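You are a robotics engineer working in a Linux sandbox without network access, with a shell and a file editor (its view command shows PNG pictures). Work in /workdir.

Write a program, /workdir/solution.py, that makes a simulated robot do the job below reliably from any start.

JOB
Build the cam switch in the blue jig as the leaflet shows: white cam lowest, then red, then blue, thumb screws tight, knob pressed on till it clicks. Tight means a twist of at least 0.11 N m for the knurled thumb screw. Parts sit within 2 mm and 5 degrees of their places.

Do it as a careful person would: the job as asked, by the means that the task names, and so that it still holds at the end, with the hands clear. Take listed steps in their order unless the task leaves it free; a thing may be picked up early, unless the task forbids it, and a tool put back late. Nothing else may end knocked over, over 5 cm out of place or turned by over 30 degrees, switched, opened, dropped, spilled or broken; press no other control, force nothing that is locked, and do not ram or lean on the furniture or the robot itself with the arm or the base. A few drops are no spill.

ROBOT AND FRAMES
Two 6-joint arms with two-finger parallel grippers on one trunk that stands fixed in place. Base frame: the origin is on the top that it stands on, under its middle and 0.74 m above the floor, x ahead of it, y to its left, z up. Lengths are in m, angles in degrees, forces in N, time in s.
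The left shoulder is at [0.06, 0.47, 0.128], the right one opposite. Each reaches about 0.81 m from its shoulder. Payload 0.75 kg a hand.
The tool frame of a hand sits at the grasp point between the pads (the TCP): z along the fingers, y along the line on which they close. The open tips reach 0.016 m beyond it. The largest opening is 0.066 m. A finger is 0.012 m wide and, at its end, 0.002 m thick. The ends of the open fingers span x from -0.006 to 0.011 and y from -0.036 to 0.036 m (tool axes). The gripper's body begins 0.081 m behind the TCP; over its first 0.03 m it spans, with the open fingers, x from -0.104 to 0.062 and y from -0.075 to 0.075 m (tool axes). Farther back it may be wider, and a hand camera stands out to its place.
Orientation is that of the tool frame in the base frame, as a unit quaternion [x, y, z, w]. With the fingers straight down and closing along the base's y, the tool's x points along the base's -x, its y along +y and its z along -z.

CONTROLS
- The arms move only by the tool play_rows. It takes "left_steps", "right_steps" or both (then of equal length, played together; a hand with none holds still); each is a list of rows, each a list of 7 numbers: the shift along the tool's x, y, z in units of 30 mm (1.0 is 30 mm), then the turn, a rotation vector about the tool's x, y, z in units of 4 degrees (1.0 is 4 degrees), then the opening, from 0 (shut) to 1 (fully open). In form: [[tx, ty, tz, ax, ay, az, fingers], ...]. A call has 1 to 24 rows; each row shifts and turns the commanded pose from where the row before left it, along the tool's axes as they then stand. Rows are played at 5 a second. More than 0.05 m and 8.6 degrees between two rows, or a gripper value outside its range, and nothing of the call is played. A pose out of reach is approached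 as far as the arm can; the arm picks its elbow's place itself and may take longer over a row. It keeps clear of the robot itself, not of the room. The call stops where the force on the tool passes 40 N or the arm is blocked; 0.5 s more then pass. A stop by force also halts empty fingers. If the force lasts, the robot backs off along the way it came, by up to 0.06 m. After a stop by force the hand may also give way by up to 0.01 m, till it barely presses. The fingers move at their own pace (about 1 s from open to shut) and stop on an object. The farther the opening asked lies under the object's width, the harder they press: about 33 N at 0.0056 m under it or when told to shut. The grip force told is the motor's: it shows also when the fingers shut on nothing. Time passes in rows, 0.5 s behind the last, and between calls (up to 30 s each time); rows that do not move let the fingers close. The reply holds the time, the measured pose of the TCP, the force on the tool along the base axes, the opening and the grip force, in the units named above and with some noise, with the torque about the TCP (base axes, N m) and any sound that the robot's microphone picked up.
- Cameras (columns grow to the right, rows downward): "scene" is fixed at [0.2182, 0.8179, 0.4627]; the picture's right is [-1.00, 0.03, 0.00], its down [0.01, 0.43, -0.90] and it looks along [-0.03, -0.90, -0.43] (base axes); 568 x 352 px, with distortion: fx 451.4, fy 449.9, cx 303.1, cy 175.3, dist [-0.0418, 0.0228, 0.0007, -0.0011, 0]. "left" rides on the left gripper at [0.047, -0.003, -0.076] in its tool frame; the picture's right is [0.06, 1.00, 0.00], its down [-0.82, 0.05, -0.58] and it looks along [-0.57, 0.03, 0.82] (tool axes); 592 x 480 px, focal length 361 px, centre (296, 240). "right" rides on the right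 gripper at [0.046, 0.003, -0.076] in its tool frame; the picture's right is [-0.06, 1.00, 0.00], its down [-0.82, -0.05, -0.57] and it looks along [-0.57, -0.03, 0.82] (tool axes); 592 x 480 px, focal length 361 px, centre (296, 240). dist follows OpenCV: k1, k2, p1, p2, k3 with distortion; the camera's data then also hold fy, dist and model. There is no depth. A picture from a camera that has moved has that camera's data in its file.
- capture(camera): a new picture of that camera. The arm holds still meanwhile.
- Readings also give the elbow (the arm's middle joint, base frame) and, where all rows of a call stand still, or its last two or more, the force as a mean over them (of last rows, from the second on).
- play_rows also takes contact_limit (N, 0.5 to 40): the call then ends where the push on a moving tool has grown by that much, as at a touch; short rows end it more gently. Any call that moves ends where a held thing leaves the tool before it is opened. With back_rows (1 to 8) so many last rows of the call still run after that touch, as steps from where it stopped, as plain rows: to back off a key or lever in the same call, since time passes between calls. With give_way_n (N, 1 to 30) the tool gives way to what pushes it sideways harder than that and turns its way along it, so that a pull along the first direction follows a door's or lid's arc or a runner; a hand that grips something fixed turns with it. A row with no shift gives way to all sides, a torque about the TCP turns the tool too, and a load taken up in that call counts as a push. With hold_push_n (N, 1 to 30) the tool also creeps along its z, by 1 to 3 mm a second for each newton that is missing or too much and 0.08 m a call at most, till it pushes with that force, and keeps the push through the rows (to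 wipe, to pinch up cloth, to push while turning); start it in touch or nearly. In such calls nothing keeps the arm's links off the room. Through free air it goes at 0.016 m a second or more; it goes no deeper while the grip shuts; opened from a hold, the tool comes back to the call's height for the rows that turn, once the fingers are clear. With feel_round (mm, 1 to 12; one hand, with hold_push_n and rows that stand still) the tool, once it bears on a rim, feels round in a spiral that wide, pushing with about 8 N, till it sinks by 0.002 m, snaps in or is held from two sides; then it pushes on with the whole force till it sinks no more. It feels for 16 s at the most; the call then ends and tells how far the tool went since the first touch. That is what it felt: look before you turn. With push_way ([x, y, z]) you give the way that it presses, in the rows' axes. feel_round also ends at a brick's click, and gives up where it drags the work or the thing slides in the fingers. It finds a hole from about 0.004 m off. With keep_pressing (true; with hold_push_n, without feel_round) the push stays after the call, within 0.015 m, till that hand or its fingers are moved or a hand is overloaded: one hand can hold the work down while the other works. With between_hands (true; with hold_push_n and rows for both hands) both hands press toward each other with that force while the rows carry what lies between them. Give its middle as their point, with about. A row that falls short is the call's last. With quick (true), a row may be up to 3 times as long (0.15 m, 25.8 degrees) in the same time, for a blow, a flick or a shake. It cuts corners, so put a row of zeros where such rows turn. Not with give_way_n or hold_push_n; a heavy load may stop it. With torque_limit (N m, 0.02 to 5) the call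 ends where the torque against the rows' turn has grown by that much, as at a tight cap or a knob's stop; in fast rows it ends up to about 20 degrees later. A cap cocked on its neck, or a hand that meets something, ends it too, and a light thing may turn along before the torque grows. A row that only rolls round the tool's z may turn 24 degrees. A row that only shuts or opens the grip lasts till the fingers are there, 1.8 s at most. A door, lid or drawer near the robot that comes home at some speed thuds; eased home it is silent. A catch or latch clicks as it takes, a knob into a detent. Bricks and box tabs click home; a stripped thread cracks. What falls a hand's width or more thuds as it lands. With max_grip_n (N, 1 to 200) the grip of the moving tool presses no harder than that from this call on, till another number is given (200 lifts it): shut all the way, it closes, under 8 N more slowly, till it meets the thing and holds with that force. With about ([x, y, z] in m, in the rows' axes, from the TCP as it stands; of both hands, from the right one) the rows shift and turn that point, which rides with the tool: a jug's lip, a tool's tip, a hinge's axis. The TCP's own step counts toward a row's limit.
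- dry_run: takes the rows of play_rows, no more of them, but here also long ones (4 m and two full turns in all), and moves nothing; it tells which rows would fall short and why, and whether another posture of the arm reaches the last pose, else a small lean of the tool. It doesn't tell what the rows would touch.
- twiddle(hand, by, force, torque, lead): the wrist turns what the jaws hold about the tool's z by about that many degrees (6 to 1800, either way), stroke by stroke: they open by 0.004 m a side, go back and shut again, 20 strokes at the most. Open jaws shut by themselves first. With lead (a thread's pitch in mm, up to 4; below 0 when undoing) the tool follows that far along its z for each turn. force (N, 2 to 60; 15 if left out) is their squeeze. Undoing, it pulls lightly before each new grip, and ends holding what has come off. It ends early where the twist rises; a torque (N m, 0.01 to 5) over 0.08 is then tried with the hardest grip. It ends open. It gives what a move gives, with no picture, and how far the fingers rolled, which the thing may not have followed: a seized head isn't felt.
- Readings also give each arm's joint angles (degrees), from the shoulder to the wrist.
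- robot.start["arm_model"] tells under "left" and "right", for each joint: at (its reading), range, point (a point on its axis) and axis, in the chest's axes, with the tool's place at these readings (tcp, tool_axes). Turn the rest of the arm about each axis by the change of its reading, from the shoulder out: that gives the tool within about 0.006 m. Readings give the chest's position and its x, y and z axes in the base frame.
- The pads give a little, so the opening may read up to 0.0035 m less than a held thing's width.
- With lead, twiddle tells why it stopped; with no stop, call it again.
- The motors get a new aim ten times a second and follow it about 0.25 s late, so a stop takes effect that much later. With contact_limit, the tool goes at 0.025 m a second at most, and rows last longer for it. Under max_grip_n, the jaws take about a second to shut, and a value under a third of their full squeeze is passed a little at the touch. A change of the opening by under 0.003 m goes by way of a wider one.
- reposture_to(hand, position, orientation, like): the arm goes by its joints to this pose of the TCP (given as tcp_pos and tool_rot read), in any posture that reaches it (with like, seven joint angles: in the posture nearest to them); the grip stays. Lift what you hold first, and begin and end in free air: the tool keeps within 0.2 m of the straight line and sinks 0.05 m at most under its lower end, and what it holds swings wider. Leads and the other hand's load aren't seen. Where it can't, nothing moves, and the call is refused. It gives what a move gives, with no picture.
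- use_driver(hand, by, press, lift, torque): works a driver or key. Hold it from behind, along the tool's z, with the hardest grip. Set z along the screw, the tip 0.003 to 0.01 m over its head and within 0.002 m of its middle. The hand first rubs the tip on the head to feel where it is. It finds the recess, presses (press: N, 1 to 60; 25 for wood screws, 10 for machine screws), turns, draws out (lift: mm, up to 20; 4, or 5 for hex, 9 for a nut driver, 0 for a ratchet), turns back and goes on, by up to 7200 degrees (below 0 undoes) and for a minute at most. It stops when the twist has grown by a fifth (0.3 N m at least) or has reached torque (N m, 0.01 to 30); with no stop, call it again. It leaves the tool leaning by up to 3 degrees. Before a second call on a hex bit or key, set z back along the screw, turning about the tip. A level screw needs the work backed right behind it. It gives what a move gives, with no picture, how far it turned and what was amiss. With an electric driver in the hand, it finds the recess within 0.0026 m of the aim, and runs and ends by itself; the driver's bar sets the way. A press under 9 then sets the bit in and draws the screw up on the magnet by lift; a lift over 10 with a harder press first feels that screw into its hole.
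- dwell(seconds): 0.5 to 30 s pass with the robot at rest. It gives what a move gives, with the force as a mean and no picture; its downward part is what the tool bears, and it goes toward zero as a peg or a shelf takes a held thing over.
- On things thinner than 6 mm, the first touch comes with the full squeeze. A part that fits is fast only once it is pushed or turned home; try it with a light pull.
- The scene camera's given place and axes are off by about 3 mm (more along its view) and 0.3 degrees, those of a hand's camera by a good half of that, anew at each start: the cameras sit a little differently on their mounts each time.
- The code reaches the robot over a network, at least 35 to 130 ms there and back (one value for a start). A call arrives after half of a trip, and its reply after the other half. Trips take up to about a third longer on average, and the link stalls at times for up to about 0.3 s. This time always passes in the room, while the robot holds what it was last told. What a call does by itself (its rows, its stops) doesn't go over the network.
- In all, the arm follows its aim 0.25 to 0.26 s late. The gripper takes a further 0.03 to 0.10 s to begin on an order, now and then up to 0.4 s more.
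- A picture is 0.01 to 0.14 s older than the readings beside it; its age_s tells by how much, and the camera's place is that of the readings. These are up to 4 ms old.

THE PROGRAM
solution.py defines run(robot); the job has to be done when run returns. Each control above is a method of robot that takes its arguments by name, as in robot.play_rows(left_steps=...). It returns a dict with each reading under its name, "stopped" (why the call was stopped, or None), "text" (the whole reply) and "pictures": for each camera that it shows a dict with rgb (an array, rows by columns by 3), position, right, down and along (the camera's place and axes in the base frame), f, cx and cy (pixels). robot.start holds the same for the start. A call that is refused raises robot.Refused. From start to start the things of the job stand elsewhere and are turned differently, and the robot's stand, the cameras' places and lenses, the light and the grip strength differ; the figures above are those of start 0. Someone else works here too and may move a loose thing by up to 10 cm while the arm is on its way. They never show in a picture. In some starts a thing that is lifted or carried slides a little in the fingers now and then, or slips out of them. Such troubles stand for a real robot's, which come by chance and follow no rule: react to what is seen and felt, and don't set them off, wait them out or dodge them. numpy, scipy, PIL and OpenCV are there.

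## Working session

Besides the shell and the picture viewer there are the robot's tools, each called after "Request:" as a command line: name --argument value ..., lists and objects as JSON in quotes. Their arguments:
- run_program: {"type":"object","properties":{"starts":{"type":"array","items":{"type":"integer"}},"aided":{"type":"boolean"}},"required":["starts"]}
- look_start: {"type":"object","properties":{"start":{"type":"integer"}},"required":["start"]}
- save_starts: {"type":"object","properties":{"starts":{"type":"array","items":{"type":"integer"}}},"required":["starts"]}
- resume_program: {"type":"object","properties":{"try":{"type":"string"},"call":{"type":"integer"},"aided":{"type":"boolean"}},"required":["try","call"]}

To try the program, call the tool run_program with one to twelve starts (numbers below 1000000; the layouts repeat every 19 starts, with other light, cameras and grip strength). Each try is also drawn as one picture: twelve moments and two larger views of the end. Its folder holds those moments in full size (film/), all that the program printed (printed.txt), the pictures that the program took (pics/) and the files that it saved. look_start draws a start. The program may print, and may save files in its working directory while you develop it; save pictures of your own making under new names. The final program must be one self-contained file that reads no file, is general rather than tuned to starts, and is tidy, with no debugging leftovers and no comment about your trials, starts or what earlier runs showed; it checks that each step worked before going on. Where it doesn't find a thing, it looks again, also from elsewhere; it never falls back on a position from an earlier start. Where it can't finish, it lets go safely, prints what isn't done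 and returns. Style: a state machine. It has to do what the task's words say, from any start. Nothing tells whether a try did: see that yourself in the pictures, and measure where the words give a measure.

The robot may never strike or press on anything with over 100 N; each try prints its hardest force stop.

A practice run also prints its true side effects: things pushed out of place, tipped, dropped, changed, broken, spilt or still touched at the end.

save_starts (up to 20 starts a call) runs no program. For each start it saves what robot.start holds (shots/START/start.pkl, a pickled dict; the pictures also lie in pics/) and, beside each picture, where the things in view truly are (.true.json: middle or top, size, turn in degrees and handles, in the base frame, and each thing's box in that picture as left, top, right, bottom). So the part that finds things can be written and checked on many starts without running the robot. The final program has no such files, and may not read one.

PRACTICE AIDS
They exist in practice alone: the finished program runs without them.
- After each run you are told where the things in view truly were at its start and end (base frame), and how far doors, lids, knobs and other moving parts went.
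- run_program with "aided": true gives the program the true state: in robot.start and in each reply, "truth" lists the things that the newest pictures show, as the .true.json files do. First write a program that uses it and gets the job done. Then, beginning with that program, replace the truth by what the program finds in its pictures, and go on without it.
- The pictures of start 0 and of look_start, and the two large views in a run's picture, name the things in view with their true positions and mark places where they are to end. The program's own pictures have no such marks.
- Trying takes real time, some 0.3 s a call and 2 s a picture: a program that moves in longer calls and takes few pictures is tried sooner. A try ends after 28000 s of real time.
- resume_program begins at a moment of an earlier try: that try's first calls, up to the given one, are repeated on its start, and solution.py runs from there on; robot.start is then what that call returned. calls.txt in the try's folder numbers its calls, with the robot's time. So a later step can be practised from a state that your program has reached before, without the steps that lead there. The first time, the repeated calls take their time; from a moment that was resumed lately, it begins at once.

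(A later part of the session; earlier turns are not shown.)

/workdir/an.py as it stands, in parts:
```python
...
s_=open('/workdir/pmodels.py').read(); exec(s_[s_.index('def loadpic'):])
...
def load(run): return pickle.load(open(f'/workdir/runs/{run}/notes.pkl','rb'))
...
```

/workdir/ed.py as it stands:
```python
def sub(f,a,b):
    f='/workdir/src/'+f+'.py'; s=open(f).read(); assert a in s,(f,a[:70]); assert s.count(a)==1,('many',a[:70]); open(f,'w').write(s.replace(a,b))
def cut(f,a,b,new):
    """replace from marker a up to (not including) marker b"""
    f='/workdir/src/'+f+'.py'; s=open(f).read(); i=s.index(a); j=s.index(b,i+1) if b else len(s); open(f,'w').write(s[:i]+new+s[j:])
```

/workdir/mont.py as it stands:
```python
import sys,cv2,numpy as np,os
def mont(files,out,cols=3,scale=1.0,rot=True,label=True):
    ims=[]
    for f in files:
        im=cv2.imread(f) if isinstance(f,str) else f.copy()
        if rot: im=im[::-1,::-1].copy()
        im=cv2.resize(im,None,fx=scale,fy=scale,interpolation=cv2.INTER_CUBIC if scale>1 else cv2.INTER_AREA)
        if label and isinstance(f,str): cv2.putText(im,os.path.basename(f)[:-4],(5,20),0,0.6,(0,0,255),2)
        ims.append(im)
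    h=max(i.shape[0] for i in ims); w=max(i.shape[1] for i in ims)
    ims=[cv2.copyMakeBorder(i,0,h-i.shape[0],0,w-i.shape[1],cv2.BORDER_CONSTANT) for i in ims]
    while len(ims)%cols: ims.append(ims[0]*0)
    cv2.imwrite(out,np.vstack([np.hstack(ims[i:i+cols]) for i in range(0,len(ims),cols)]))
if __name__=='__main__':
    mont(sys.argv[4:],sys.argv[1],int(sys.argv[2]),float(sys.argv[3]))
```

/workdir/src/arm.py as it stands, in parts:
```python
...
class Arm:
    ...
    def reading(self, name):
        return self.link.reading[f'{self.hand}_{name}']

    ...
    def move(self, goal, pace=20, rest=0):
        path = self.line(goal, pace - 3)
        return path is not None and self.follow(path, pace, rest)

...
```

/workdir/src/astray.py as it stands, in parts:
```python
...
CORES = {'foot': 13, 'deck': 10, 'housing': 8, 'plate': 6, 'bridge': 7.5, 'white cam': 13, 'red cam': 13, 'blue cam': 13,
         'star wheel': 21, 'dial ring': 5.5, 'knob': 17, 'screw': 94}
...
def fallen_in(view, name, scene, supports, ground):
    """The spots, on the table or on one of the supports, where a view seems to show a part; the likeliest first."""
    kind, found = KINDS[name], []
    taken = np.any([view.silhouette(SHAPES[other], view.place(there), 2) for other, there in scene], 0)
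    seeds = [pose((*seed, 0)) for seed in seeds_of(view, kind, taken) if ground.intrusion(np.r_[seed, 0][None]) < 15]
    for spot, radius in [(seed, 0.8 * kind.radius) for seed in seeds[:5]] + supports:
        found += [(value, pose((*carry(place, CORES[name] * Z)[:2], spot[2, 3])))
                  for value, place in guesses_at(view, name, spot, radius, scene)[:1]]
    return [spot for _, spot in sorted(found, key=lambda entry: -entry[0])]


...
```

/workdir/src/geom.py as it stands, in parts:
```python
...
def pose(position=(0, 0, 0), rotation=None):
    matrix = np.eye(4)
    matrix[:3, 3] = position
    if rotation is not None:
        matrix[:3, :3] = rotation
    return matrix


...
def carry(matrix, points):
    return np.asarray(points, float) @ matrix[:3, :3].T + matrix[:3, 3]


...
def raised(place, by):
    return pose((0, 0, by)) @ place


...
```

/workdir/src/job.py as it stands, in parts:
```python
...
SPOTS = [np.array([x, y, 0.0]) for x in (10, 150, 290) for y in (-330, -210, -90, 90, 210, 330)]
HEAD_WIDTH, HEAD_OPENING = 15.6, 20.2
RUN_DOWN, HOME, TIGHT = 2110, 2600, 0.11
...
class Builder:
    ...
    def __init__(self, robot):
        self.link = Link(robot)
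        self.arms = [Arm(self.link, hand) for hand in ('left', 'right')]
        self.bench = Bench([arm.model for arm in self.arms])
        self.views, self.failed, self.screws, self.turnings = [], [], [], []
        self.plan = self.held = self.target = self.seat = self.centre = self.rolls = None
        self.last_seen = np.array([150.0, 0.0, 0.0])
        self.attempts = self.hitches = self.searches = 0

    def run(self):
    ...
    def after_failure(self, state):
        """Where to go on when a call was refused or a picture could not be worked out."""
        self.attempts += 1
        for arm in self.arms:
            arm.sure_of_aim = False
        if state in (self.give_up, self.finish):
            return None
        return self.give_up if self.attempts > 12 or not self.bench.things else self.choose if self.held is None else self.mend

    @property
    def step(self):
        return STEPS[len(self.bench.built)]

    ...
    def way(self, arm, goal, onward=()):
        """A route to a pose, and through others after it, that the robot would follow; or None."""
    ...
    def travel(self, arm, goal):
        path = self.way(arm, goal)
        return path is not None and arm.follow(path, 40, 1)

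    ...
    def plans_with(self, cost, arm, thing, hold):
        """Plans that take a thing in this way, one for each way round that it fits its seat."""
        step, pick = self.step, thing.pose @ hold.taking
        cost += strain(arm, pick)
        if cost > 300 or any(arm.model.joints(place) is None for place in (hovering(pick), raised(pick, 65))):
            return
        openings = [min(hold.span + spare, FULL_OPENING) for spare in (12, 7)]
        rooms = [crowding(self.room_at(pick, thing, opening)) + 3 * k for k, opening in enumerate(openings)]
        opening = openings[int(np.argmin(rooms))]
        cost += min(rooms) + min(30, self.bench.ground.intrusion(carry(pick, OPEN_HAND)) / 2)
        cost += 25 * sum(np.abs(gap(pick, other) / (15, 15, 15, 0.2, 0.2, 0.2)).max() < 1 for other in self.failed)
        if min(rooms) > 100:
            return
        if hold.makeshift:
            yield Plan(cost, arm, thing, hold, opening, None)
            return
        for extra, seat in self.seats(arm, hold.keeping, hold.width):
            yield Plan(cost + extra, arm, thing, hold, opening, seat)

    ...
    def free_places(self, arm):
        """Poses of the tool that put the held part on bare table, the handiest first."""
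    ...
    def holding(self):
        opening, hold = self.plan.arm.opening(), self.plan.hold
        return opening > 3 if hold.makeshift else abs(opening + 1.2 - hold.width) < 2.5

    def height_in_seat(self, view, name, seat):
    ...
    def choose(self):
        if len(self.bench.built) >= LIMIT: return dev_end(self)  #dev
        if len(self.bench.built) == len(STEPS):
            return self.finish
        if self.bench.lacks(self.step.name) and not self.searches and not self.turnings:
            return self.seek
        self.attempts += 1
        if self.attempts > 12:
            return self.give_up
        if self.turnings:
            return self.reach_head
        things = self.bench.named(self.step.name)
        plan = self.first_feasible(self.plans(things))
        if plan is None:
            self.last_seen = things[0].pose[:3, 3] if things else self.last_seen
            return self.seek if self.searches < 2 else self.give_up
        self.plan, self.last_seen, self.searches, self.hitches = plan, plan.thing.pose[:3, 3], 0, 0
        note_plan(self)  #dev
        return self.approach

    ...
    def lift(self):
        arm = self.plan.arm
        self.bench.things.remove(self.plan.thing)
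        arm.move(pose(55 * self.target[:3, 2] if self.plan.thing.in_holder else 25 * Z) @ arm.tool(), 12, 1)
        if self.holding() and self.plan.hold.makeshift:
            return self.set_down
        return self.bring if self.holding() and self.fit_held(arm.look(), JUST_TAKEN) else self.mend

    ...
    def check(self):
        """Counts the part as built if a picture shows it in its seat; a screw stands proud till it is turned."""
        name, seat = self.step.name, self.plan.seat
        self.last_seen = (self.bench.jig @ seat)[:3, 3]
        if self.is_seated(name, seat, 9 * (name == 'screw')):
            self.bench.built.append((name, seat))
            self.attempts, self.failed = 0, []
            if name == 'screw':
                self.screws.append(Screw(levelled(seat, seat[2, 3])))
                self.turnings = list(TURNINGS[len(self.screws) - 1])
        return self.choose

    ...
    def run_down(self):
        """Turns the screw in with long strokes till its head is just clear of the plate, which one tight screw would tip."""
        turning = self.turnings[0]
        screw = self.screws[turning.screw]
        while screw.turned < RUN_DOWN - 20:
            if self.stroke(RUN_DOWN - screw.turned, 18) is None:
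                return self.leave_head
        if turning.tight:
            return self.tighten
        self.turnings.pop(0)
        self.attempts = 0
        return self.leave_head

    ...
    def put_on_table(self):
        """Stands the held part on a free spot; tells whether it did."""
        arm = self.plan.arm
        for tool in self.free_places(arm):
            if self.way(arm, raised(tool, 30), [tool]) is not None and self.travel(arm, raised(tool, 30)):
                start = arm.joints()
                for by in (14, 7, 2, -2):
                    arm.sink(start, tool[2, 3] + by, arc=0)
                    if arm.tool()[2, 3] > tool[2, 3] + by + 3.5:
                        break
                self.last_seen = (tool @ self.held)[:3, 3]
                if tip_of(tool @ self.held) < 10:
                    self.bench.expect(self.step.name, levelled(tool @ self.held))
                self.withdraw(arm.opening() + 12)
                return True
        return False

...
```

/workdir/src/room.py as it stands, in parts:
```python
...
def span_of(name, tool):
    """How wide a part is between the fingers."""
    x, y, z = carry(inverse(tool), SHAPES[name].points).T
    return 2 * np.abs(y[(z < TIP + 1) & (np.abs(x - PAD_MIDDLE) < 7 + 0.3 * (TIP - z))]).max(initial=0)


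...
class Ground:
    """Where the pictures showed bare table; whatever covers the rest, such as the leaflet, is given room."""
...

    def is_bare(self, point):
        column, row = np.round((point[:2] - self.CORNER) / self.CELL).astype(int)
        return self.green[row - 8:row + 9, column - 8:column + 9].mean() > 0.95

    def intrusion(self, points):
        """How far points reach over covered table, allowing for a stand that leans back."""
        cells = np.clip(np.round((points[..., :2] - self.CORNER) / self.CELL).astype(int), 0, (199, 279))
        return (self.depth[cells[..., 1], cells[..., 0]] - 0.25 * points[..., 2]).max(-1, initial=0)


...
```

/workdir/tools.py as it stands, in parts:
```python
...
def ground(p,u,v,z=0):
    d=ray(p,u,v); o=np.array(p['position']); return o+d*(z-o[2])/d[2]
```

View /workdir/runs/023_start41/film.png

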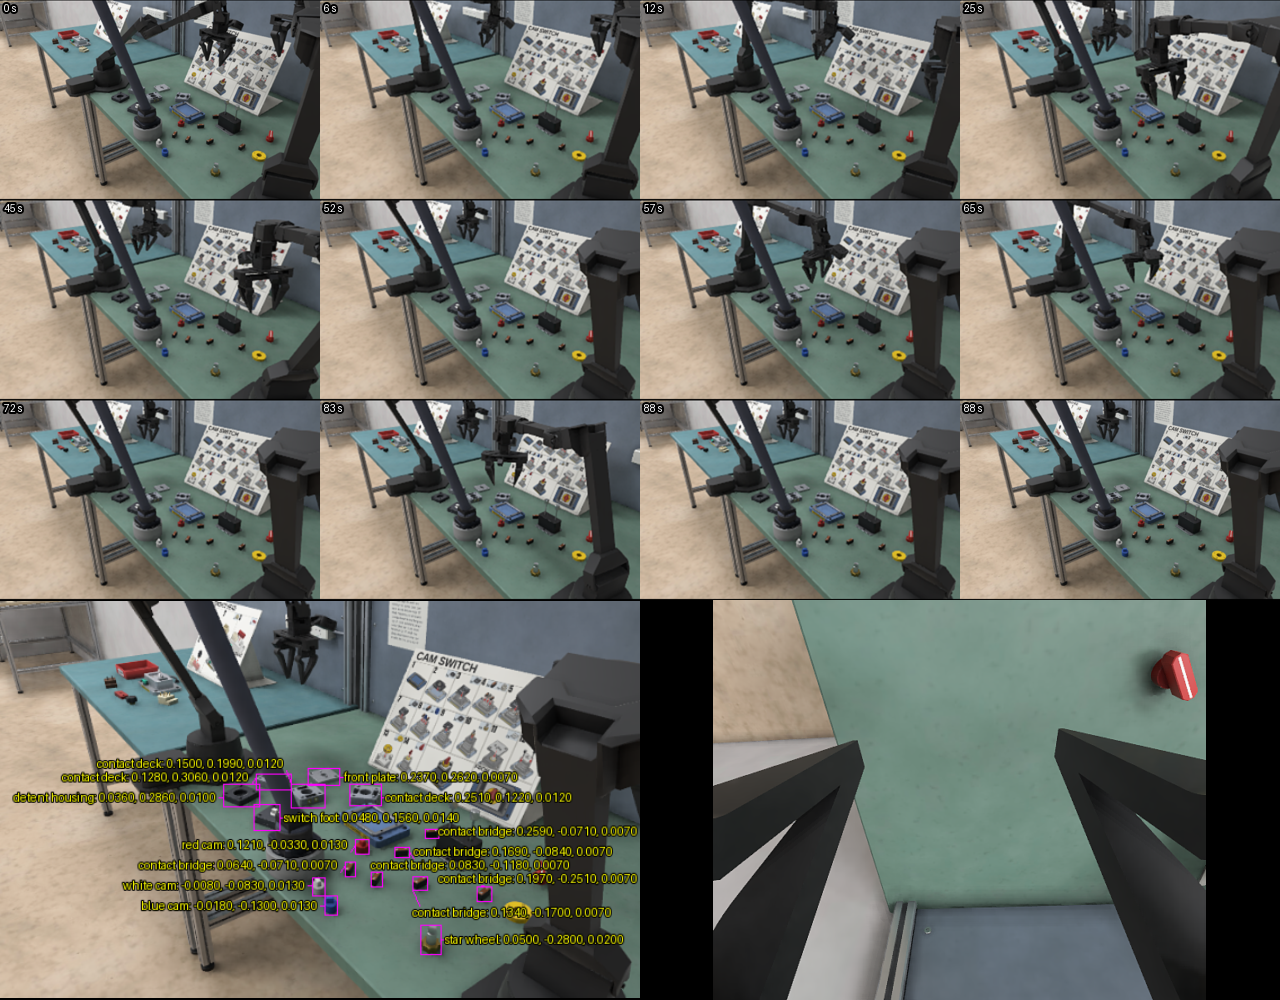

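```bash
cd /workdir && export OMP_NUM_THREADS=1; tail -22 runs/023_start41/calls.txt | tr '\n' ';'; for d in runs/023_*; do echo $d $(tail -2 $d/printed.txt | cut -c1-100); done; ls -d runs/*start41 runs/*start22 runs/*start3
```

```text
30 51.8 s play_rows;31 52.1 s dry_run;32 56.9 s play_rows;33 57.1 s capture;34 57.9 s dry_run;35 60.5 s play_rows;36 60.7 s capture;37 61.5 s dry_run;38 64.9 s play_rows;39 65.1 s capture;40 66.6 s play_rows;41 66.8 s dry_run;42 71.5 s play_rows;43 71.7 s dry_run;44 77.0 s play_rows;45 77.1 s capture;46 78.2 s dry_run;47 80.9 s play_rows;48 81.0 s capture;49 82.8 s play_rows;50 83.0 s dry_run;51 88.3 s play_rows;runs/023_start38 ['finish', 20]
runs/023_start41
runs/023_start42 ['finish', 20]
runs/023_start44 ['finish', 20]
runs/023_start46 ['finish', 20]
runs/023_start47 ['finish', 20]
runs/023_start49 ['finish', 20]
runs/023_start50 ['finish', 20]
runs/023_start52 ['finish', 20]
runs/023_start53 ['finish', 20]
runs/023_start54 Not done: deck, bridge, bridge, blue cam, housing, star wheel, plate, screw, screw, dial ring, knob ['finish', 9]
runs/023_start55 ['finish', 20]
runs/009_start3
runs/012_start3
runs/013_start3
runs/014_start3
runs/016_start3
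runs/017_start3
runs/018_start3
runs/021_start3
runs/023_start41
runs/025_start3
runs/026_start3
runs/027_start22
```

```bash
cd /workdir && export OMP_NUM_THREADS=1; cat > _q.py <<'E'
import pickle,glob,numpy as np
for f in sorted(glob.glob('runs/02[67]_start*/notes.pkl')):
    N,C=pickle.load(open(f,'rb')); out=[]
    for i,n in enumerate(N):
        if n[0]=='grasp' and n[3]=='fit' and n[4]=='placed':
            g=[m for m in N[i:i+60] if m[3]=='grip'][:1]
            out.append(f"{n[6][0][0][:5]}:{n[8]:.2f}/{g[0][4] if g else 0:.0f}")
    print(f[5:-10],*out)
E
python _q.py; diff <(grep -v '#dev' runs/023_start41/solution.py | sed -n '/^class Picture/,/^def /p') <(sed -n '/^class Picture/,/^def /p' src/*.py | grep -v '#dev') | head -60; cat src/track.py | head -90
```

```text
026_start0 white:0.62/21 screw:0.78/14
026_start1 blue :0.74/22
026_start10 screw:0.63/0 screw:0.52/0 screw:0.42/13
026_start11 red c:0.70/22 screw:0.71/14 screw:0.76/14
026_start12 red c:0.69/22 screw:0.67/15 screw:0.65/14
026_start14 screw:0.64/14 screw:0.54/14 screw:0.82/15
026_start16 bridg:0.90/23 housi:0.74/58
026_start2 blue :0.66/23 blue :0.72/21 screw:0.63/14 screw:0.67/14
026_start3
026_start4 knob:0.80/0 knob:0.79/0 knob:0.81/41 knob:0.78/41 knob:0.74/41
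026_start5 plate:0.81/57 screw:0.51/14 screw:0.76/14
026_start7 bridg:0.82/23 deck:0.78/57 screw:0.67/15 screw:0.65/14 screw:0.77/14
027_start19 screw:0.70/14
027_start22 bridg:0.82/23 screw:0.50/14 screw:0.60/14
027_start28 screw:0.75/15
027_start29 screw:0.44/14 screw:0.69/14 screw:0.53/14
027_start31 bridg:0.81/23 screw:0.63/14 screw:0.79/15
027_start33
027_start37 deck:0.75/57 bridg:0.76/22 screw:0.72/14 screw:0.67/14 screw:0.73/14
027_start39 screw:0.59/14 screw:0.42/15 screw:0.44/15
027_start40 screw:0.78/14
027_start43 screw:0.68/14 knob:0.74/39 knob:0.79/39
027_start45 screw:0.64/14
027_start51 bridg:0.76/9 bridg:0.77/9 screw:0.45/29

# ---------------------------------------------------------------- pictures

MARGIN = 80


class Picture:
    """One camera picture; poses given to it are in the camera's frame."""

    def __init__(self, data):
        self.rgb = np.ascontiguousarray(data['rgb'][..., :3])
        self.tone = cv2.GaussianBlur(self.rgb.astype(np.float32), (0, 0), 0.5)
        self.focal = float(data['f'])
        self.centre = np.array([data['cx'], data['cy']], float) - 0.5
        self.size = np.array(self.rgb.shape[1::-1])
        axes = np.array([data['right'], data['down'], data['along']], float).T
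        self.told = pose(1000 * np.array(data['position'], float), Rotation.from_matrix(axes).as_matrix())
        self.free = np.ones(self.rgb.shape[:2], bool)

    def project(self, points):
        return self.centre + self.focal * points[..., :2] / np.maximum(points[..., 2:], 1.0)

    def rays(self, pixels):
        flat = (np.asarray(pixels, float) - self.centre) / self.focal
        return np.concatenate([flat, np.ones(flat.shape[:-1] + (1,))], -1)

    def shows(self, pixels, border=3):
        inside = ((pixels >= border) & (pixels < self.size - border - 1)).all(-1)
        index = np.clip(np.round(pixels), 0, self.size - 1).astype(int)
        return inside & self.free[index[..., 1], index[..., 0]]

    def sample(self, image, pixels):
        grid = np.ascontiguousarray(pixels.reshape(len(pixels), -1, 2), np.float32)
        values = cv2.remap(image, grid, None, cv2.INTER_LINEAR, borderMode=cv2.BORDER_REPLICATE)
        return values.reshape(pixels.shape[:-1] + image.shape[2:])

    def crossings(self, pixels, normals, reach):
        """Offsets and strengths of the changes of colour along each normal."""
        steps = np.arange(-reach - 1.5, reach + 1.6, 0.5)
        sideways = normals[:, ::-1] * (-1, 1)
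        grid = (pixels[:, None, None] + steps[:, None, None] * normals[:, None, None]
                + np.array([-1.2, 0, 1.2])[:, None] * sideways[:, None, None])
        profile = self.sample(self.tone, grid).mean(2)
        slope = np.sqrt(((profile[:, 3:] - profile[:, :-3]) ** 2).mean(2)) / 1.5
        left, middle, right = slope[:, :-2], slope[:, 1:-1], slope[:, 2:]
        gain = 8 / np.sqrt(profile[:, 2:-3].mean(2) + 8)
        peak = (middle >= left) & (middle > right) & (middle * gain > 1.5)
        offsets = steps[1:-4] + 0.75 + 0.25 * (left - right) / np.minimum(left - 2 * middle + right, -1e-6) * peak
        strengths = np.where(peak, middle * gain, 0.0)
        best = np.argsort(-strengths, 1)[:, :4]
        return np.take_along_axis(offsets, best, 1), np.take_along_axis(strengths, best, 1)


def visible_edges(picture, members, place, blockers=()):
    """Points, tangents and weights of the edges in view of a group of (shape, pose in the group)."""
    found = []
    placed = [(shape, place @ own) for shape, own in members]
    for (shape, own), (_, seen) in zip(members, placed):
        index = shape.facing(inverse(seen)[:3, 3])
        points = carry(seen, shape.points[index])
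        keep = picture.shows(picture.project(points)) & (points[:, 2] > 10)
        index, points = index[keep], points[keep]
        for other, there in placed + list(blockers):
            if there is not seen and len(index):
                back = inverse(there)
                keep = ~other.hides(carry(back, points), back[:3, 3])
                index, points = index[keep], points[keep]
        found.append(np.c_[carry(own, shape.points[index]), shape.tangents[index] @ own[:3, :3].T,
                           shape.weights[index]])
    found = np.vstack(found)
    return found[:, :3], found[:, 3:6], found[:, 6]


def edge_normals(picture, place, points, tangents):
    pixels = picture.project(carry(place, points))
    along = picture.project(carry(place, points + 0.1 * tangents)) - pixels
    return pixels, unit(along)[:, ::-1] * (-1, 1)


def edge_jacobian(picture, place, points, normals):
    """How far each edge point moves along its normal for a nudge of the pose."""
    seen = carry(place, points)
    depth = seen[:, 2:]
    pull = np.c_[normals, -(normals * seen[:, :2]).sum(1, keepdims=True) / depth] * picture.focal / depth
    pull = pull @ place[:3, :3]
    return np.c_[pull, np.cross(points, pull)]


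class Fit:
    """A pose found in a picture, how sure it is, and the share of the expected edges that were there."""
```

```bash
cd /workdir && export OMP_NUM_THREADS=1; cat > _q.py <<'E'
from an import *
for f in sorted(glob.glob('runs/02[67]_start*/notes.pkl')):
    N,C=pickle.load(open(f,'rb')); out=[]
    for i,n in enumerate(N):
        if n[3]=='saved': g,c=[np.unpackbits(x).reshape(280,200)>0 for x in n[4]['ground']]
        if n[3]=='agreed' and n[6] is not None:
            p=carry(n[6],CORES[n[4]]*Z); col,row=np.round((p[:2]-Ground.CORNER)/5).astype(int)
            out.append(f"{n[4][:3]}({p[0]:.0f},{p[1]:.0f}) {(c&~g)[row-5:row+6,col-5:col+6].mean():.2f}")
        if n[3]=='plan': pl=n
        if n[3]=='grip' and abs(n[4]+1.2-pl[9])>2.5: out.append(f"[g{n[4]:.0f}/{span_of(pl[6],pl[8]):.0f}]")
    print(f[5:-10],*out)
E
python _q.py
```

```text
026_start0 bri(257,18) 0.02 whi(110,-146) 0.00 scr(228,72) 0.00
026_start1 bri(51,-149) 0.00 blu(253,193) 0.00 scr(-5,261) 0.15
026_start10 scr(327,-138) 0.23 [g0/15] scr(356,-128) 0.77 [g0/15] scr(385,-136) 0.87
026_start11 red(203,-265) 0.00 scr(62,-200) 0.00 [g14/19] scr(198,-293) 0.00
026_start12 bri(222,233) 0.00 red(309,187) 0.00 scr(181,-165) 0.01 [g15/19] scr(204,-258) 0.00
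026_start14 scr(104,195) 0.01 scr(270,162) 0.00
026_start16 bri(213,92) 0.00 hou(309,35) 0.00 scr(300,94) 0.07
026_start2 bri(147,-184) 0.00 blu(198,-183) 0.02 [g23/28] blu(232,-189) 0.00 scr(215,268) 0.00 scr(308,198) 0.00
026_start3 scr(208,-122) 0.20
026_start4 kno(119,-149) 0.00 kno(118,-149) 0.00
026_start5 bri(239,145) 0.00 pla(134,-12) 0.61 scr(143,75) 0.00 scr(269,196) 0.00
026_start7 bri(285,141) 0.14 dec(188,3) 0.00 scr(126,-67) 0.00 scr(167,-260) 0.00 scr(165,-293) 0.00 [g14/19] scr(239,-326) 0.00
027_start19 scr(244,73) 0.00
027_start22 bri(335,-73) 0.00 scr(330,-61) 0.00 scr(127,-115) 0.00
027_start28 scr(138,106) 0.00
027_start29 scr(189,81) 0.00 scr(166,156) 0.05 scr(354,-60) 0.47 scr(373,-79) 0.87 scr(400,-41) 0.93 scr(409,-68) 0.97
027_start31 bri(189,236) 0.00 scr(197,-119) 0.00 scr(164,-191) 0.00
027_start33 scr(-5,56) 0.31 scr(-6,57) 0.25 scr(-6,57) 0.25
027_start37 dec(175,54) 0.00 bri(74,-187) 0.16 scr(132,-255) 0.00 scr(123,167) 0.00
027_start39 scr(190,345) 0.02 scr(237,333) 0.00
027_start40 scr(339,165) 0.09
027_start43 scr(310,-106) 0.00 kno(149,-117) 0.00 kno(130,-156) 0.00
027_start45 scr(231,14) 0.00
027_start51 [g14/29] bri(140,-110) 0.01 bri(125,-118) 0.00 scr(228,-60) 0.21 scr(238,-50) 0.15 scr(238,-51) 0.15 [g29/19]
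```

```bash
cd /workdir && export OMP_NUM_THREADS=1; cat > _e.py <<'E'
from ed import *
sub('room','''    def is_bare(self, point):
        column, row = np.round((point[:2] - self.CORNER) / self.CELL).astype(int)
        return self.green[row - 8:row + 9, column - 8:column + 9].mean() > 0.95
''','''    def around(self, point, reach):
        return np.abs(self.grid - point[:2]).max(-1) < reach

    def is_bare(self, point):
        return self.green[self.around(point, 42)].mean() > 0.95

    def is_covered(self, point):
        cells = (self.covered & ~self.green)[self.around(point, 27)]
        return cells.sum() >= 0.4 * len(cells)
''')
sub('astray','''if ground.intrusion(np.r_[seed, 0][None]) < 15]''','''if not ground.is_covered(seed)]''')
sub('astray','''    return [spot for _, spot in sorted(found, key=lambda entry: -entry[0])]''','''    return [spot for _, spot in sorted(found, key=lambda entry: -entry[0]) if spot[2, 3] or not ground.is_covered(spot[:2, 3])]''')
sub('job','''        return opening > 3 if hold.makeshift else abs(opening + 1.2 - hold.width) < 2.5
''','''        if hold.makeshift:
            return 3 < opening < span_of(self.step.name, hold.taking) + 5
        return abs(opening + 1.2 - hold.width) < 2.5
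''')
sub('job','''        arm = self.plan.arm
        self.bench.things.remove(self.plan.thing)
        arm.move(pose(55 * self.target[:3, 2] if self.plan.thing.in_holder else 25 * Z) @ arm.tool(), 12, 1)
''','''        """Lifts what the fingers hold, and lets go of it if it does not come."""
        arm, thing, before = self.plan.arm, self.plan.thing, self.plan.arm.tool()
        arm.move(pose(55 * self.target[:3, 2] if thing.in_holder else 25 * Z) @ before, 6 if thing.astray else 12, 1)
        if arm.tool()[2, 3] < before[2, 3] + 5:
            thing.misses += 1
            return self.let_go
        self.bench.things.remove(thing)
''')
sub('job','''        for tool in self.free_places(arm):
            if self.way(arm, raised(tool, 30), [tool]) is not None and self.travel(arm, raised(tool, 30)):
''','''        in_reach = (tool for tool in self.free_places(arm) if self.way(arm, raised(tool, 30), [tool]) is not None)
        for tool in islice(in_reach, 3):
            if self.travel(arm, raised(tool, 30)):
''')
sub('job','''        self.attempts = self.hitches = self.searches = 0
''','''        self.attempts = self.hitches = self.searches = self.last_success = 0
''')
sub('job','''        return self.give_up if self.attempts > 12 or not self.bench.things else self.choose if self.held is None else self.mend
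''','''        if self.is_stuck() or not self.bench.things:
            return self.give_up
        return self.choose if self.held is None else self.mend

    def succeed(self):
        self.attempts, self.failed, self.last_success = 0, [], self.link.reading['time']

    def is_stuck(self):
        return self.attempts > ATTEMPTS or self.link.reading['time'] > self.last_success + PATIENCE
''')
sub('job','''        if self.attempts > 12:
''','''        if self.is_stuck():
''')
sub('job','''            self.attempts, self.failed = 0, []
            if name''','''            self.succeed()
            if name''')
sub('job','''        self.turnings.pop(0)
        self.attempts = 0
''','''        self.turnings.pop(0)
        self.succeed()
''')
sub('job','''            self.turnings.pop(0)
            self.attempts = 0
''','''            self.turnings.pop(0)
            self.succeed()
''')
sub('job','''HEAD_WIDTH, HEAD_OPENING =''','''ATTEMPTS, PATIENCE = 12, 1500
HEAD_WIDTH, HEAD_OPENING =''')
E
python _e.py; head -30 src/geom.py; grep -n "def seeds_of" -A22 src/find.py
```

```text
import math
from collections import namedtuple
from functools import cached_property, lru_cache
from itertools import chain, product

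import cv2
import numpy as np
from scipy.spatial import ConvexHull, cKDTree
from scipy.spatial.transform import Rotation

# ---------------------------------------------------------------- poses (mm, 4 x 4)

X, Y, Z = np.eye(3)


def pose(position=(0, 0, 0), rotation=None):
    matrix = np.eye(4)
    matrix[:3, 3] = position
    if rotation is not None:
        matrix[:3, :3] = rotation
    return matrix


def rotation_of(vector):
    x, y, z = map(float, vector)
    angle = math.sqrt(x * x + y * y + z * z) + 1e-30
    cross = np.array([[0, -z, y], [z, 0, -x], [-y, x, 0]]) / angle
    return np.eye(3) + math.sin(angle) * cross + (1 - math.cos(angle)) * cross @ cross


75:def seeds_of(view, kind, taken):
76-    """Places on the table where a patch of a part's colour and size stands out."""
77-    camera, cell = view.camera(), 2.0
78-    corner = camera[:2, 3] + 110 * unit(camera[:2, 2]) - 300
79-    grid = np.stack(np.meshgrid(np.arange(300), np.arange(300)), -1) * cell + corner
80-    seen = carry(inverse(camera), np.dstack([grid, np.full((300, 300), kind.height)]))
81-    pixels = view.project(seen)
82-    valid = (view.shows(pixels) & (seen[..., 2] > 20)).astype(np.float32)
83-    patch = view.sample((view.colours[kind.colour] & ~taken).astype(np.float32), pixels) * valid
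84-    inner, outer = (cv2.GaussianBlur(patch, (0, 0), k * kind.radius / cell) for k in (0.55, 1.1))
85-    table = view.sample(view.colours['table'].astype(np.float32), pixels) * valid
86-    green, shown = (cv2.GaussianBlur(layer, (0, 0), 1.4 * kind.radius / cell) for layer in (table, valid))
87-    contrast = (inner - outer) * (seen[..., 2] < 420) * (green > 0.4 * shown)
88-    peaks = (contrast > 0.1) & (contrast == cv2.dilate(contrast, np.ones((kind.radius,) * 2)))
89-    return grid[peaks][np.argsort(-contrast[peaks])]
90-
91-
92-def best_fit(view, name, guesses, radius, spread, blockers=()):
93-    """Fits a part from the most promising of some guessed poses."""
94-    members = [(SHAPES[name], np.eye(4))]
95-    depth = max(guesses[0][2, 3], 50)
96-    tries = sorted((slide(view, members, guess, int(radius * view.focal / depth) + 2, blockers) + (guess,)
97-                    for guess in guesses), key=lambda tried: -tried[0])
```

```bash
cd /workdir && export OMP_NUM_THREADS=1; sed -i 's/from itertools import chain, product/from itertools import chain, islice, product/' src/geom.py; python build.py 99; cat > _q.py <<'E'
from an import *
for f in sorted(glob.glob('runs/02[2367]_start*/notes.pkl')):
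    N,C=pickle.load(open(f,'rb')); out=[]
    for i,n in enumerate(N):
        if n[3]=='plan': pl=n
        if n[3]=='grip' and n[4]>span_of(pl[6],pl[8])+1: out.append(f"{pl[6]}[g{n[4]:.0f}/{span_of(pl[6],pl[8]):.0f}]")
    if out: print(f[5:-10],*out)
import time
g=Ground(); t=time.time(); [g.is_bare(np.array([100,50.])) for _ in range(100)]; print((time.time()-t)*10,'ms', g.is_covered(np.array([2000.,0])), g.is_covered(np.array([200.,0])))
E
python _q.py
```

```text
2431 lines
027_start51 screw[g29/19]
1.894984245300293 ms True False
```

```bash
cd /workdir && export OMP_NUM_THREADS=1; cat > _e.py <<'E'
from ed import *
sub('room','''        return np.abs(self.grid - point[:2]).max(-1) < reach
''','''        """The cells that are at most so many cells from a point."""
        column, row = np.clip(np.round((point[:2] - self.CORNER) / self.CELL).astype(int), reach, (199, 279))
        return np.s_[row - reach:row + reach + 1, column - reach:column + reach + 1]
''')
sub('room','self.around(point, 42)','self.around(point, 8)')
sub('room','''        cells = (self.covered & ~self.green)[self.around(point, 27)]
        return cells.sum() >= 0.4 * len(cells)
''','''        return (self.covered & ~self.green)[self.around(point, 5)].mean() > 0.4
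''')
E
python _e.py; python build.py 99; cat > _q.py <<'E'
from an import *
g=Ground(); print(g.is_bare(np.array([100,50.])), g.is_covered(np.array([2000.,0])), g.is_covered(np.array([-900.,0])))
E
python _q.py; cp -r src src_028; python build.py final; grep -n "note\b\|note(\|note_[fvspt]" solution.py | grep -v note_fallen; awk 'length>140' solution.py | wc -l; python -m pyflakes solution.py 2>&1 | head; sed -n 30,330p solution.py
```

```text
2432 lines
False False False
2346 lines
2
python3.13: No module named pyflakes

def vector_of(rotation):
    return Rotation.from_matrix(rotation).as_rotvec()


def upright(position, yaw=0.0):
    return pose(position, rotation_of((0, 0, yaw)))


def inverse(matrix):
    back = matrix[:3, :3].T
    return pose(-back @ matrix[:3, 3], back)


def carry(matrix, points):
    return np.asarray(points, float) @ matrix[:3, :3].T + matrix[:3, 3]


def nudged(matrix, step):
    """The pose shifted and turned along its own axes."""
    return matrix @ pose(step[:3], rotation_of(step[3:]))


def gap(start, end):
    """The shift and turn from one pose to another, along the first one's axes."""
    between = inverse(start) @ end
    return np.r_[between[:3, 3], vector_of(between[:3, :3])]


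def yaw_of(matrix):
    return np.arctan2(matrix[1, 0], matrix[0, 0])


def levelled(matrix, height=0.0):
    return upright((matrix[0, 3], matrix[1, 3], height), yaw_of(matrix))


def raised(place, by):
    return pose((0, 0, by)) @ place


def tip_of(place):
    """By how many degrees a pose is tipped from upright."""
    return math.degrees(math.acos(np.clip(place[2, 2], -1, 1)))


def turn_between(start, end):
    """The shortest turn from one direction to another."""
    axis = np.cross(start, end)
    return (unit(axis) if np.linalg.norm(axis) > 1e-6 else X) * np.arccos(np.clip(start @ end, -1, 1))


def wrap(angle, period=2 * np.pi):
    return (angle + period / 2) % period - period / 2


def unit(vectors):
    return vectors / np.maximum(np.linalg.norm(vectors, axis=-1, keepdims=True), 1e-12)


# ---------------------------------------------------------------- shapes


def box(half_x, half_y, cut=0.0):
    """A rectangle's outline; its corners may be cut, each by its own length."""
    corners = []
    for k, (sx, sy) in enumerate(((1, 1), (-1, 1), (-1, -1), (1, -1))):
        length = np.broadcast_to(cut, 4)[k]
        ends = [(sx * half_x, sy * (half_y - length)), (sx * (half_x - length), sy * half_y)]
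        corners += ends[::sx * sy] if length else ends[:1]
    return np.array(corners, float)


def oval(a, b=None, turn=0.0):
    angles = np.arange(24) * np.pi / 12
    points = np.c_[a * np.cos(angles), (b or a) * np.sin(angles)]
    return points @ rotation_of((0, 0, np.radians(turn)))[:2, :2].T


class Block:
    """An outline swept through levels of (height, inset): a solid, a hole or, with one level, a mark."""

    def __init__(self, outline, levels, at=(0, 0), hole=False, faint=(), core=None):
        along = unit(np.roll(outline, -1, 0) - outline)
        inward = np.c_[-along[:, 1], along[:, 0]]
        before = np.roll(inward, 1, 0)
        mitre = (inward + before) / (1 + (inward * before).sum(1))[:, None]
        self.rings = np.array([np.c_[outline + at + inset * mitre, np.full(len(outline), z)] for z, inset in levels])
        self.hole, self.faint, self.round = hole, faint, len(outline) >= 24
        rise = self.rings[1:] - self.rings[:-1]
        self.normals = unit(np.cross(np.c_[along, np.zeros(len(along))], rise))
        self.core = core

    def edges(self):
        """Rows of start, end, the two faces' normals, and whether it shows only as an outline."""
        up = np.tile([0.0, 0.0, 1.0], (self.rings.shape[1], 1))
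        walls = list(-self.normals if self.hole else self.normals)
        faces = [up] + walls + [up] if self.hole or not walls else [-up] + walls + [up]
        rows = []
        for k, ring in enumerate(self.rings):
            if k not in self.faint:
                rows.append(np.c_[ring, np.roll(ring, -1, 0), faces[k], faces[k + 1], np.zeros(len(ring))])
        for k, wall in enumerate(walls):
            if self.rings[k + 1, 0, 2] - self.rings[k, 0, 2] > 2.5 and not (self.hole and self.round):
                rows.append(np.c_[self.rings[k], self.rings[k + 1], wall, np.roll(wall, 1, 0),
                                  np.full(len(wall), self.round)])
        return np.vstack(rows) if rows else np.zeros((0, 13))

    def volumes(self):
        """Convex pieces, each as the planes that bound it."""
        if self.core is not None:
            return self.core.volumes()

        def piece(first, last):
            normals = self.normals[first:last].reshape(-1, 3)
            offsets = (normals * self.rings[first:last].reshape(-1, 3)).sum(1)
            caps = [[0, 0, -1, -self.rings[first, 0, 2]], [0, 0, 1, self.rings[last, 0, 2]]]
            return np.vstack([np.c_[normals, offsets], caps])

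        count = len(self.normals)
        return [piece(k, k + 1) for k in range(count)] if self.hole else [piece(0, count)][:count]


def passage(planes, origins, rays, margin):
    """Where along each ray a convex piece begins and ends."""
    slope = planes[:, :3] @ rays.T + 1e-11
    cut = (planes[:, 3:] + margin - planes[:, :3] @ origins.T) / slope
    return np.where(slope < 0, cut, 0.0).max(0), np.where(slope > 0, cut, 1.0).min(0)


class Shape:
    """A part's blocks, with points along its edges."""

    def __init__(self, blocks, spacing=1.5):
        self.blocks = [b for b in blocks if not b.hole and len(b.rings) > 1]
        self.solids = [v for b in self.blocks for v in b.volumes()]
        self.holes = [v for b in blocks if b.hole for v in b.volumes()]
        self.corners = np.vstack([b.rings.reshape(-1, 3) for b in blocks])
        self.low, self.high = self.corners.min(0), self.corners.max(0)
        self.bounds = np.c_[np.vstack([np.eye(3), -np.eye(3)]), np.r_[self.high, -self.low]]
        edges = np.vstack([b.edges() for b in blocks])
        lengths = np.linalg.norm(edges[:, 3:6] - edges[:, :3], axis=1)
        counts = np.maximum(1, np.round(lengths / spacing)).astype(int)
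        share = np.concatenate([(np.arange(n) + 0.5) / n for n in counts])[:, None]
        rows = np.repeat(edges, counts, 0)
        self.points = rows[:, :3] * (1 - share) + rows[:, 3:6] * share
        self.tangents = unit(rows[:, 3:6] - rows[:, :3])
        self.weights = np.repeat(np.minimum(1, lengths / counts / spacing), counts)
        self.faces = rows[:, 6:12].reshape(-1, 2, 3)
        self.limb = rows[:, 12] > 0

    def contains(self, points):
        solid, hole = (sum((points @ planes[:, :3].T < planes[:, 3]).all(1) for planes in pieces) > 0
                       for pieces in (self.solids, self.holes))
        return solid > hole

    def grounded(self, place):
        """The pose raised or lowered till the shape touches the table."""
        return raised(place, -carry(place, self.corners)[:, 2].min())

    @cached_property
    def filling(self):
        """Points spread evenly through its body."""
        points = np.array(list(product(*(np.linspace(low, high, 33)[1::2] for low, high in zip(self.low, self.high)))))
        return points[self.contains(points)]

    def hides(self, points, eye):
        """Which points it hides from the eye (both in its own frame)."""
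        hidden = np.zeros(len(points), bool)
        begin, end = passage(self.bounds, points, eye - points, 0.0)
        near = np.flatnonzero(begin < end)
        if not len(near):
            return hidden
        origins, rays = points[near], eye - points[near]
        voids = [passage(planes, origins, rays, 0.08) for planes in self.holes]
        for planes in self.solids:
            begin, end = passage(planes, origins, rays, -0.04)
            for _ in range(3):
                for first, last in voids:
                    begin = np.where((first <= begin) & (last > begin), last, begin)
            hidden[near[begin < end]] = True
        return hidden

    def facing(self, eye):
        """The numbers of the edge points that show toward the eye."""
        cosines = np.einsum('nkj,nj->nk', self.faces, unit(eye - self.points))
        front = np.flatnonzero(np.where(self.limb, cosines.prod(1) < 0, cosines.max(1) > 0.03))
        return front[~self.hides(self.points[front], eye)]

# ---------------------------------------------------------------- arm geometry

UPPER_ARM, UPPER_ARM_BEND, FOREARM, HAND = 305.85, np.arctan2(59.55, 300), 300.0, 199.8
JOINT_LOW = np.radians([-172, -100, 14, -172, 8, -172])
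JOINT_HIGH = np.radians([172, 68, 175, 172, 123, 172])


def hanging(position, heading):
    """The tool with its fingers down and its camera looking toward the heading."""
    return pose(position, rotation_of(Z * heading) @ np.diag([-1.0, 1.0, -1.0]))


def links(shoulder, joints):
    """The tool's pose, and each joint's point and axis."""
    waist = rotation_of(Z * joints[0])
    elbow = shoulder + waist @ rotation_of(Y * (joints[1] + UPPER_ARM_BEND)) @ Z * UPPER_ARM
    forearm = waist @ rotation_of(Y * (joints[1] + joints[2]))
    wrist = elbow + forearm @ Z * FOREARM
    rolled = forearm @ rotation_of(Z * joints[3])
    tool = rolled @ rotation_of(Y * joints[4]) @ rotation_of(Z * joints[5])
    points = np.array([shoulder, shoulder, elbow, wrist, wrist, wrist])
    axes = np.array([Z, waist @ Y, waist @ Y, forearm @ Z, rolled @ Y, tool @ Z])
    return pose(wrist + tool @ Z * HAND, tool), points, axes


def joints_for(shoulder, tool):
    """The joint angles that give this pose with the elbow up, or None beyond the arm's length."""
    wrist = tool[:3, 3] - tool[:3, 2] * HAND - shoulder
    cosine = (wrist @ wrist - UPPER_ARM ** 2 - FOREARM ** 2) / (2 * UPPER_ARM * FOREARM)
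    if abs(cosine) > 1:
        return None
    bend = np.arccos(cosine)
    waist = np.arctan2(wrist[1], wrist[0])
    lean = np.arctan2(np.hypot(*wrist[:2]), wrist[2]) - np.arctan2(FOREARM * np.sin(bend), UPPER_ARM + FOREARM * cosine)
    rest = (rotation_of(Z * waist) @ rotation_of(Y * (lean + bend))).T @ tool[:3, :3]
    return np.array([waist, lean - UPPER_ARM_BEND, bend + UPPER_ARM_BEND, np.arctan2(rest[1, 2], rest[0, 2]),
                     np.arccos(np.clip(rest[2, 2], -1, 1)), np.arctan2(rest[2, 1], -rest[2, 0])])


class ArmModel:
    """Where a tool truly is for its joint readings: joint offsets, sag and a shift of the shoulder."""
    SPREAD = np.r_[np.radians([1, 0.6, 0.6, 2.2, 1.5, 2.5, 0.3, 0.5, 0.3, 0.6]), 2, 2, 2]

    def __init__(self, side):
        self.shoulder = np.array([60.0, 470.0 * side, 128.0])
        self.errors = np.zeros(13)

    def moments(self, joints):
        """How hard gravity turns each joint, on a scale of about one."""
        tool, points, axes = links(self.shoulder, joints)
        turning = (np.cross(points[3] + 100 * tool[:3, 2] - points, -Z) * axes).sum(1)
        return turning[1:5] / (300, 300, 100, 100)

    def bend(self, moments):
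        return self.errors[:6] + np.r_[0, self.errors[6:10] * moments, 0]

    def links(self, joints, moments=None):
        moments = self.moments(joints) if moments is None else moments
        return links(self.shoulder + self.errors[10:], joints + self.bend(moments))

    def tool(self, joints):
        return self.links(joints)[0]

    def joints(self, tool):
        """The readings at which the tool truly has this pose, or None out of reach."""
        joints = bent = joints_for(self.shoulder + self.errors[10:], tool)
        if bent is None:
            return None
        for _ in range(3):
            joints = bent - self.bend(self.moments(joints))
        return joints if np.all((joints > JOINT_LOW) & (joints < JOINT_HIGH)) else None


class Calibration:
    """Fits both arms' errors so that what they saw lies flat on the table and the jig stays in one place."""
    PLAY = np.radians([0.05, 0.05, 0.05, 0.2, 0.15, 0.2])
    SLACK = np.diag([0.2, 0.2, 0.3, 0.002, 0.002, 0.002]) ** 2

    def __init__(self, models):
        self.models, self.sightings, self.jig = models, [], None

    def learn(self, view, fit, is_jig=False):
        seen, moments = view.mount @ fit.place, view.model.moments(view.joints)
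        self.sightings.append((view.model, view.joints, moments, seen, 4 * np.linalg.inv(fit.information), is_jig))
        if is_jig and self.jig is None:
            self.jig = levelled(view.camera() @ fit.place)

    def solve(self, rounds=2):
        for _ in range(rounds):
            normal = np.diag(np.r_[np.tile(1 / ArmModel.SPREAD ** 2, 2), 1e-6, 1e-6, 1e-2])
            pull = -normal @ np.r_[self.models[0].errors, self.models[1].errors, 0, 0, 0]
            for model, joints, moments, seen, covariance, is_jig in self.sightings:
                tool, points, axes = model.links(joints, moments)
                found = tool @ seen
                rest = self.jig if is_jig else levelled(found)
                back = rest[:3, :3].T
                twists = np.vstack([back @ np.cross(axes, found[:3, 3] - points).T, back @ axes.T])
                jacobian, first = np.zeros((6, 29)), 13 * self.models.index(model)
                jacobian[:, first:first + 13] = np.c_[twists, twists[:, 1:5] * moments, np.vstack([back, 0 * back])]
                jacobian[:, 26:] = -np.eye(6)[:, [0, 1, 5]]
                rows = slice(0, 6) if is_jig else slice(2, 5)
                noise = covariance + twists * self.PLAY ** 2 @ twists.T + self.SLACK
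                miss, jacobian, weight = gap(rest, found)[rows], jacobian[rows], np.linalg.inv(noise[rows, rows])
                weight /= np.sqrt(1 + miss @ weight @ miss / 9)
                normal += jacobian.T @ weight @ jacobian
                pull -= jacobian.T @ weight @ miss
            step = np.linalg.solve(normal, pull)
            for k, model in enumerate(self.models):
                model.errors += step[13 * k:13 * k + 13]
            if self.jig is not None:
                self.jig = nudged(self.jig, [step[26], step[27], 0, 0, 0, step[28]])
```

```bash
cd /workdir; df -h . | tail -1; free -g | head -2
```

```text
/dev/vda        252G  2.4G   79G   3% /
               total        used        free      shared  buff/cache   available
Mem:               3           0           3           0           0           3
```

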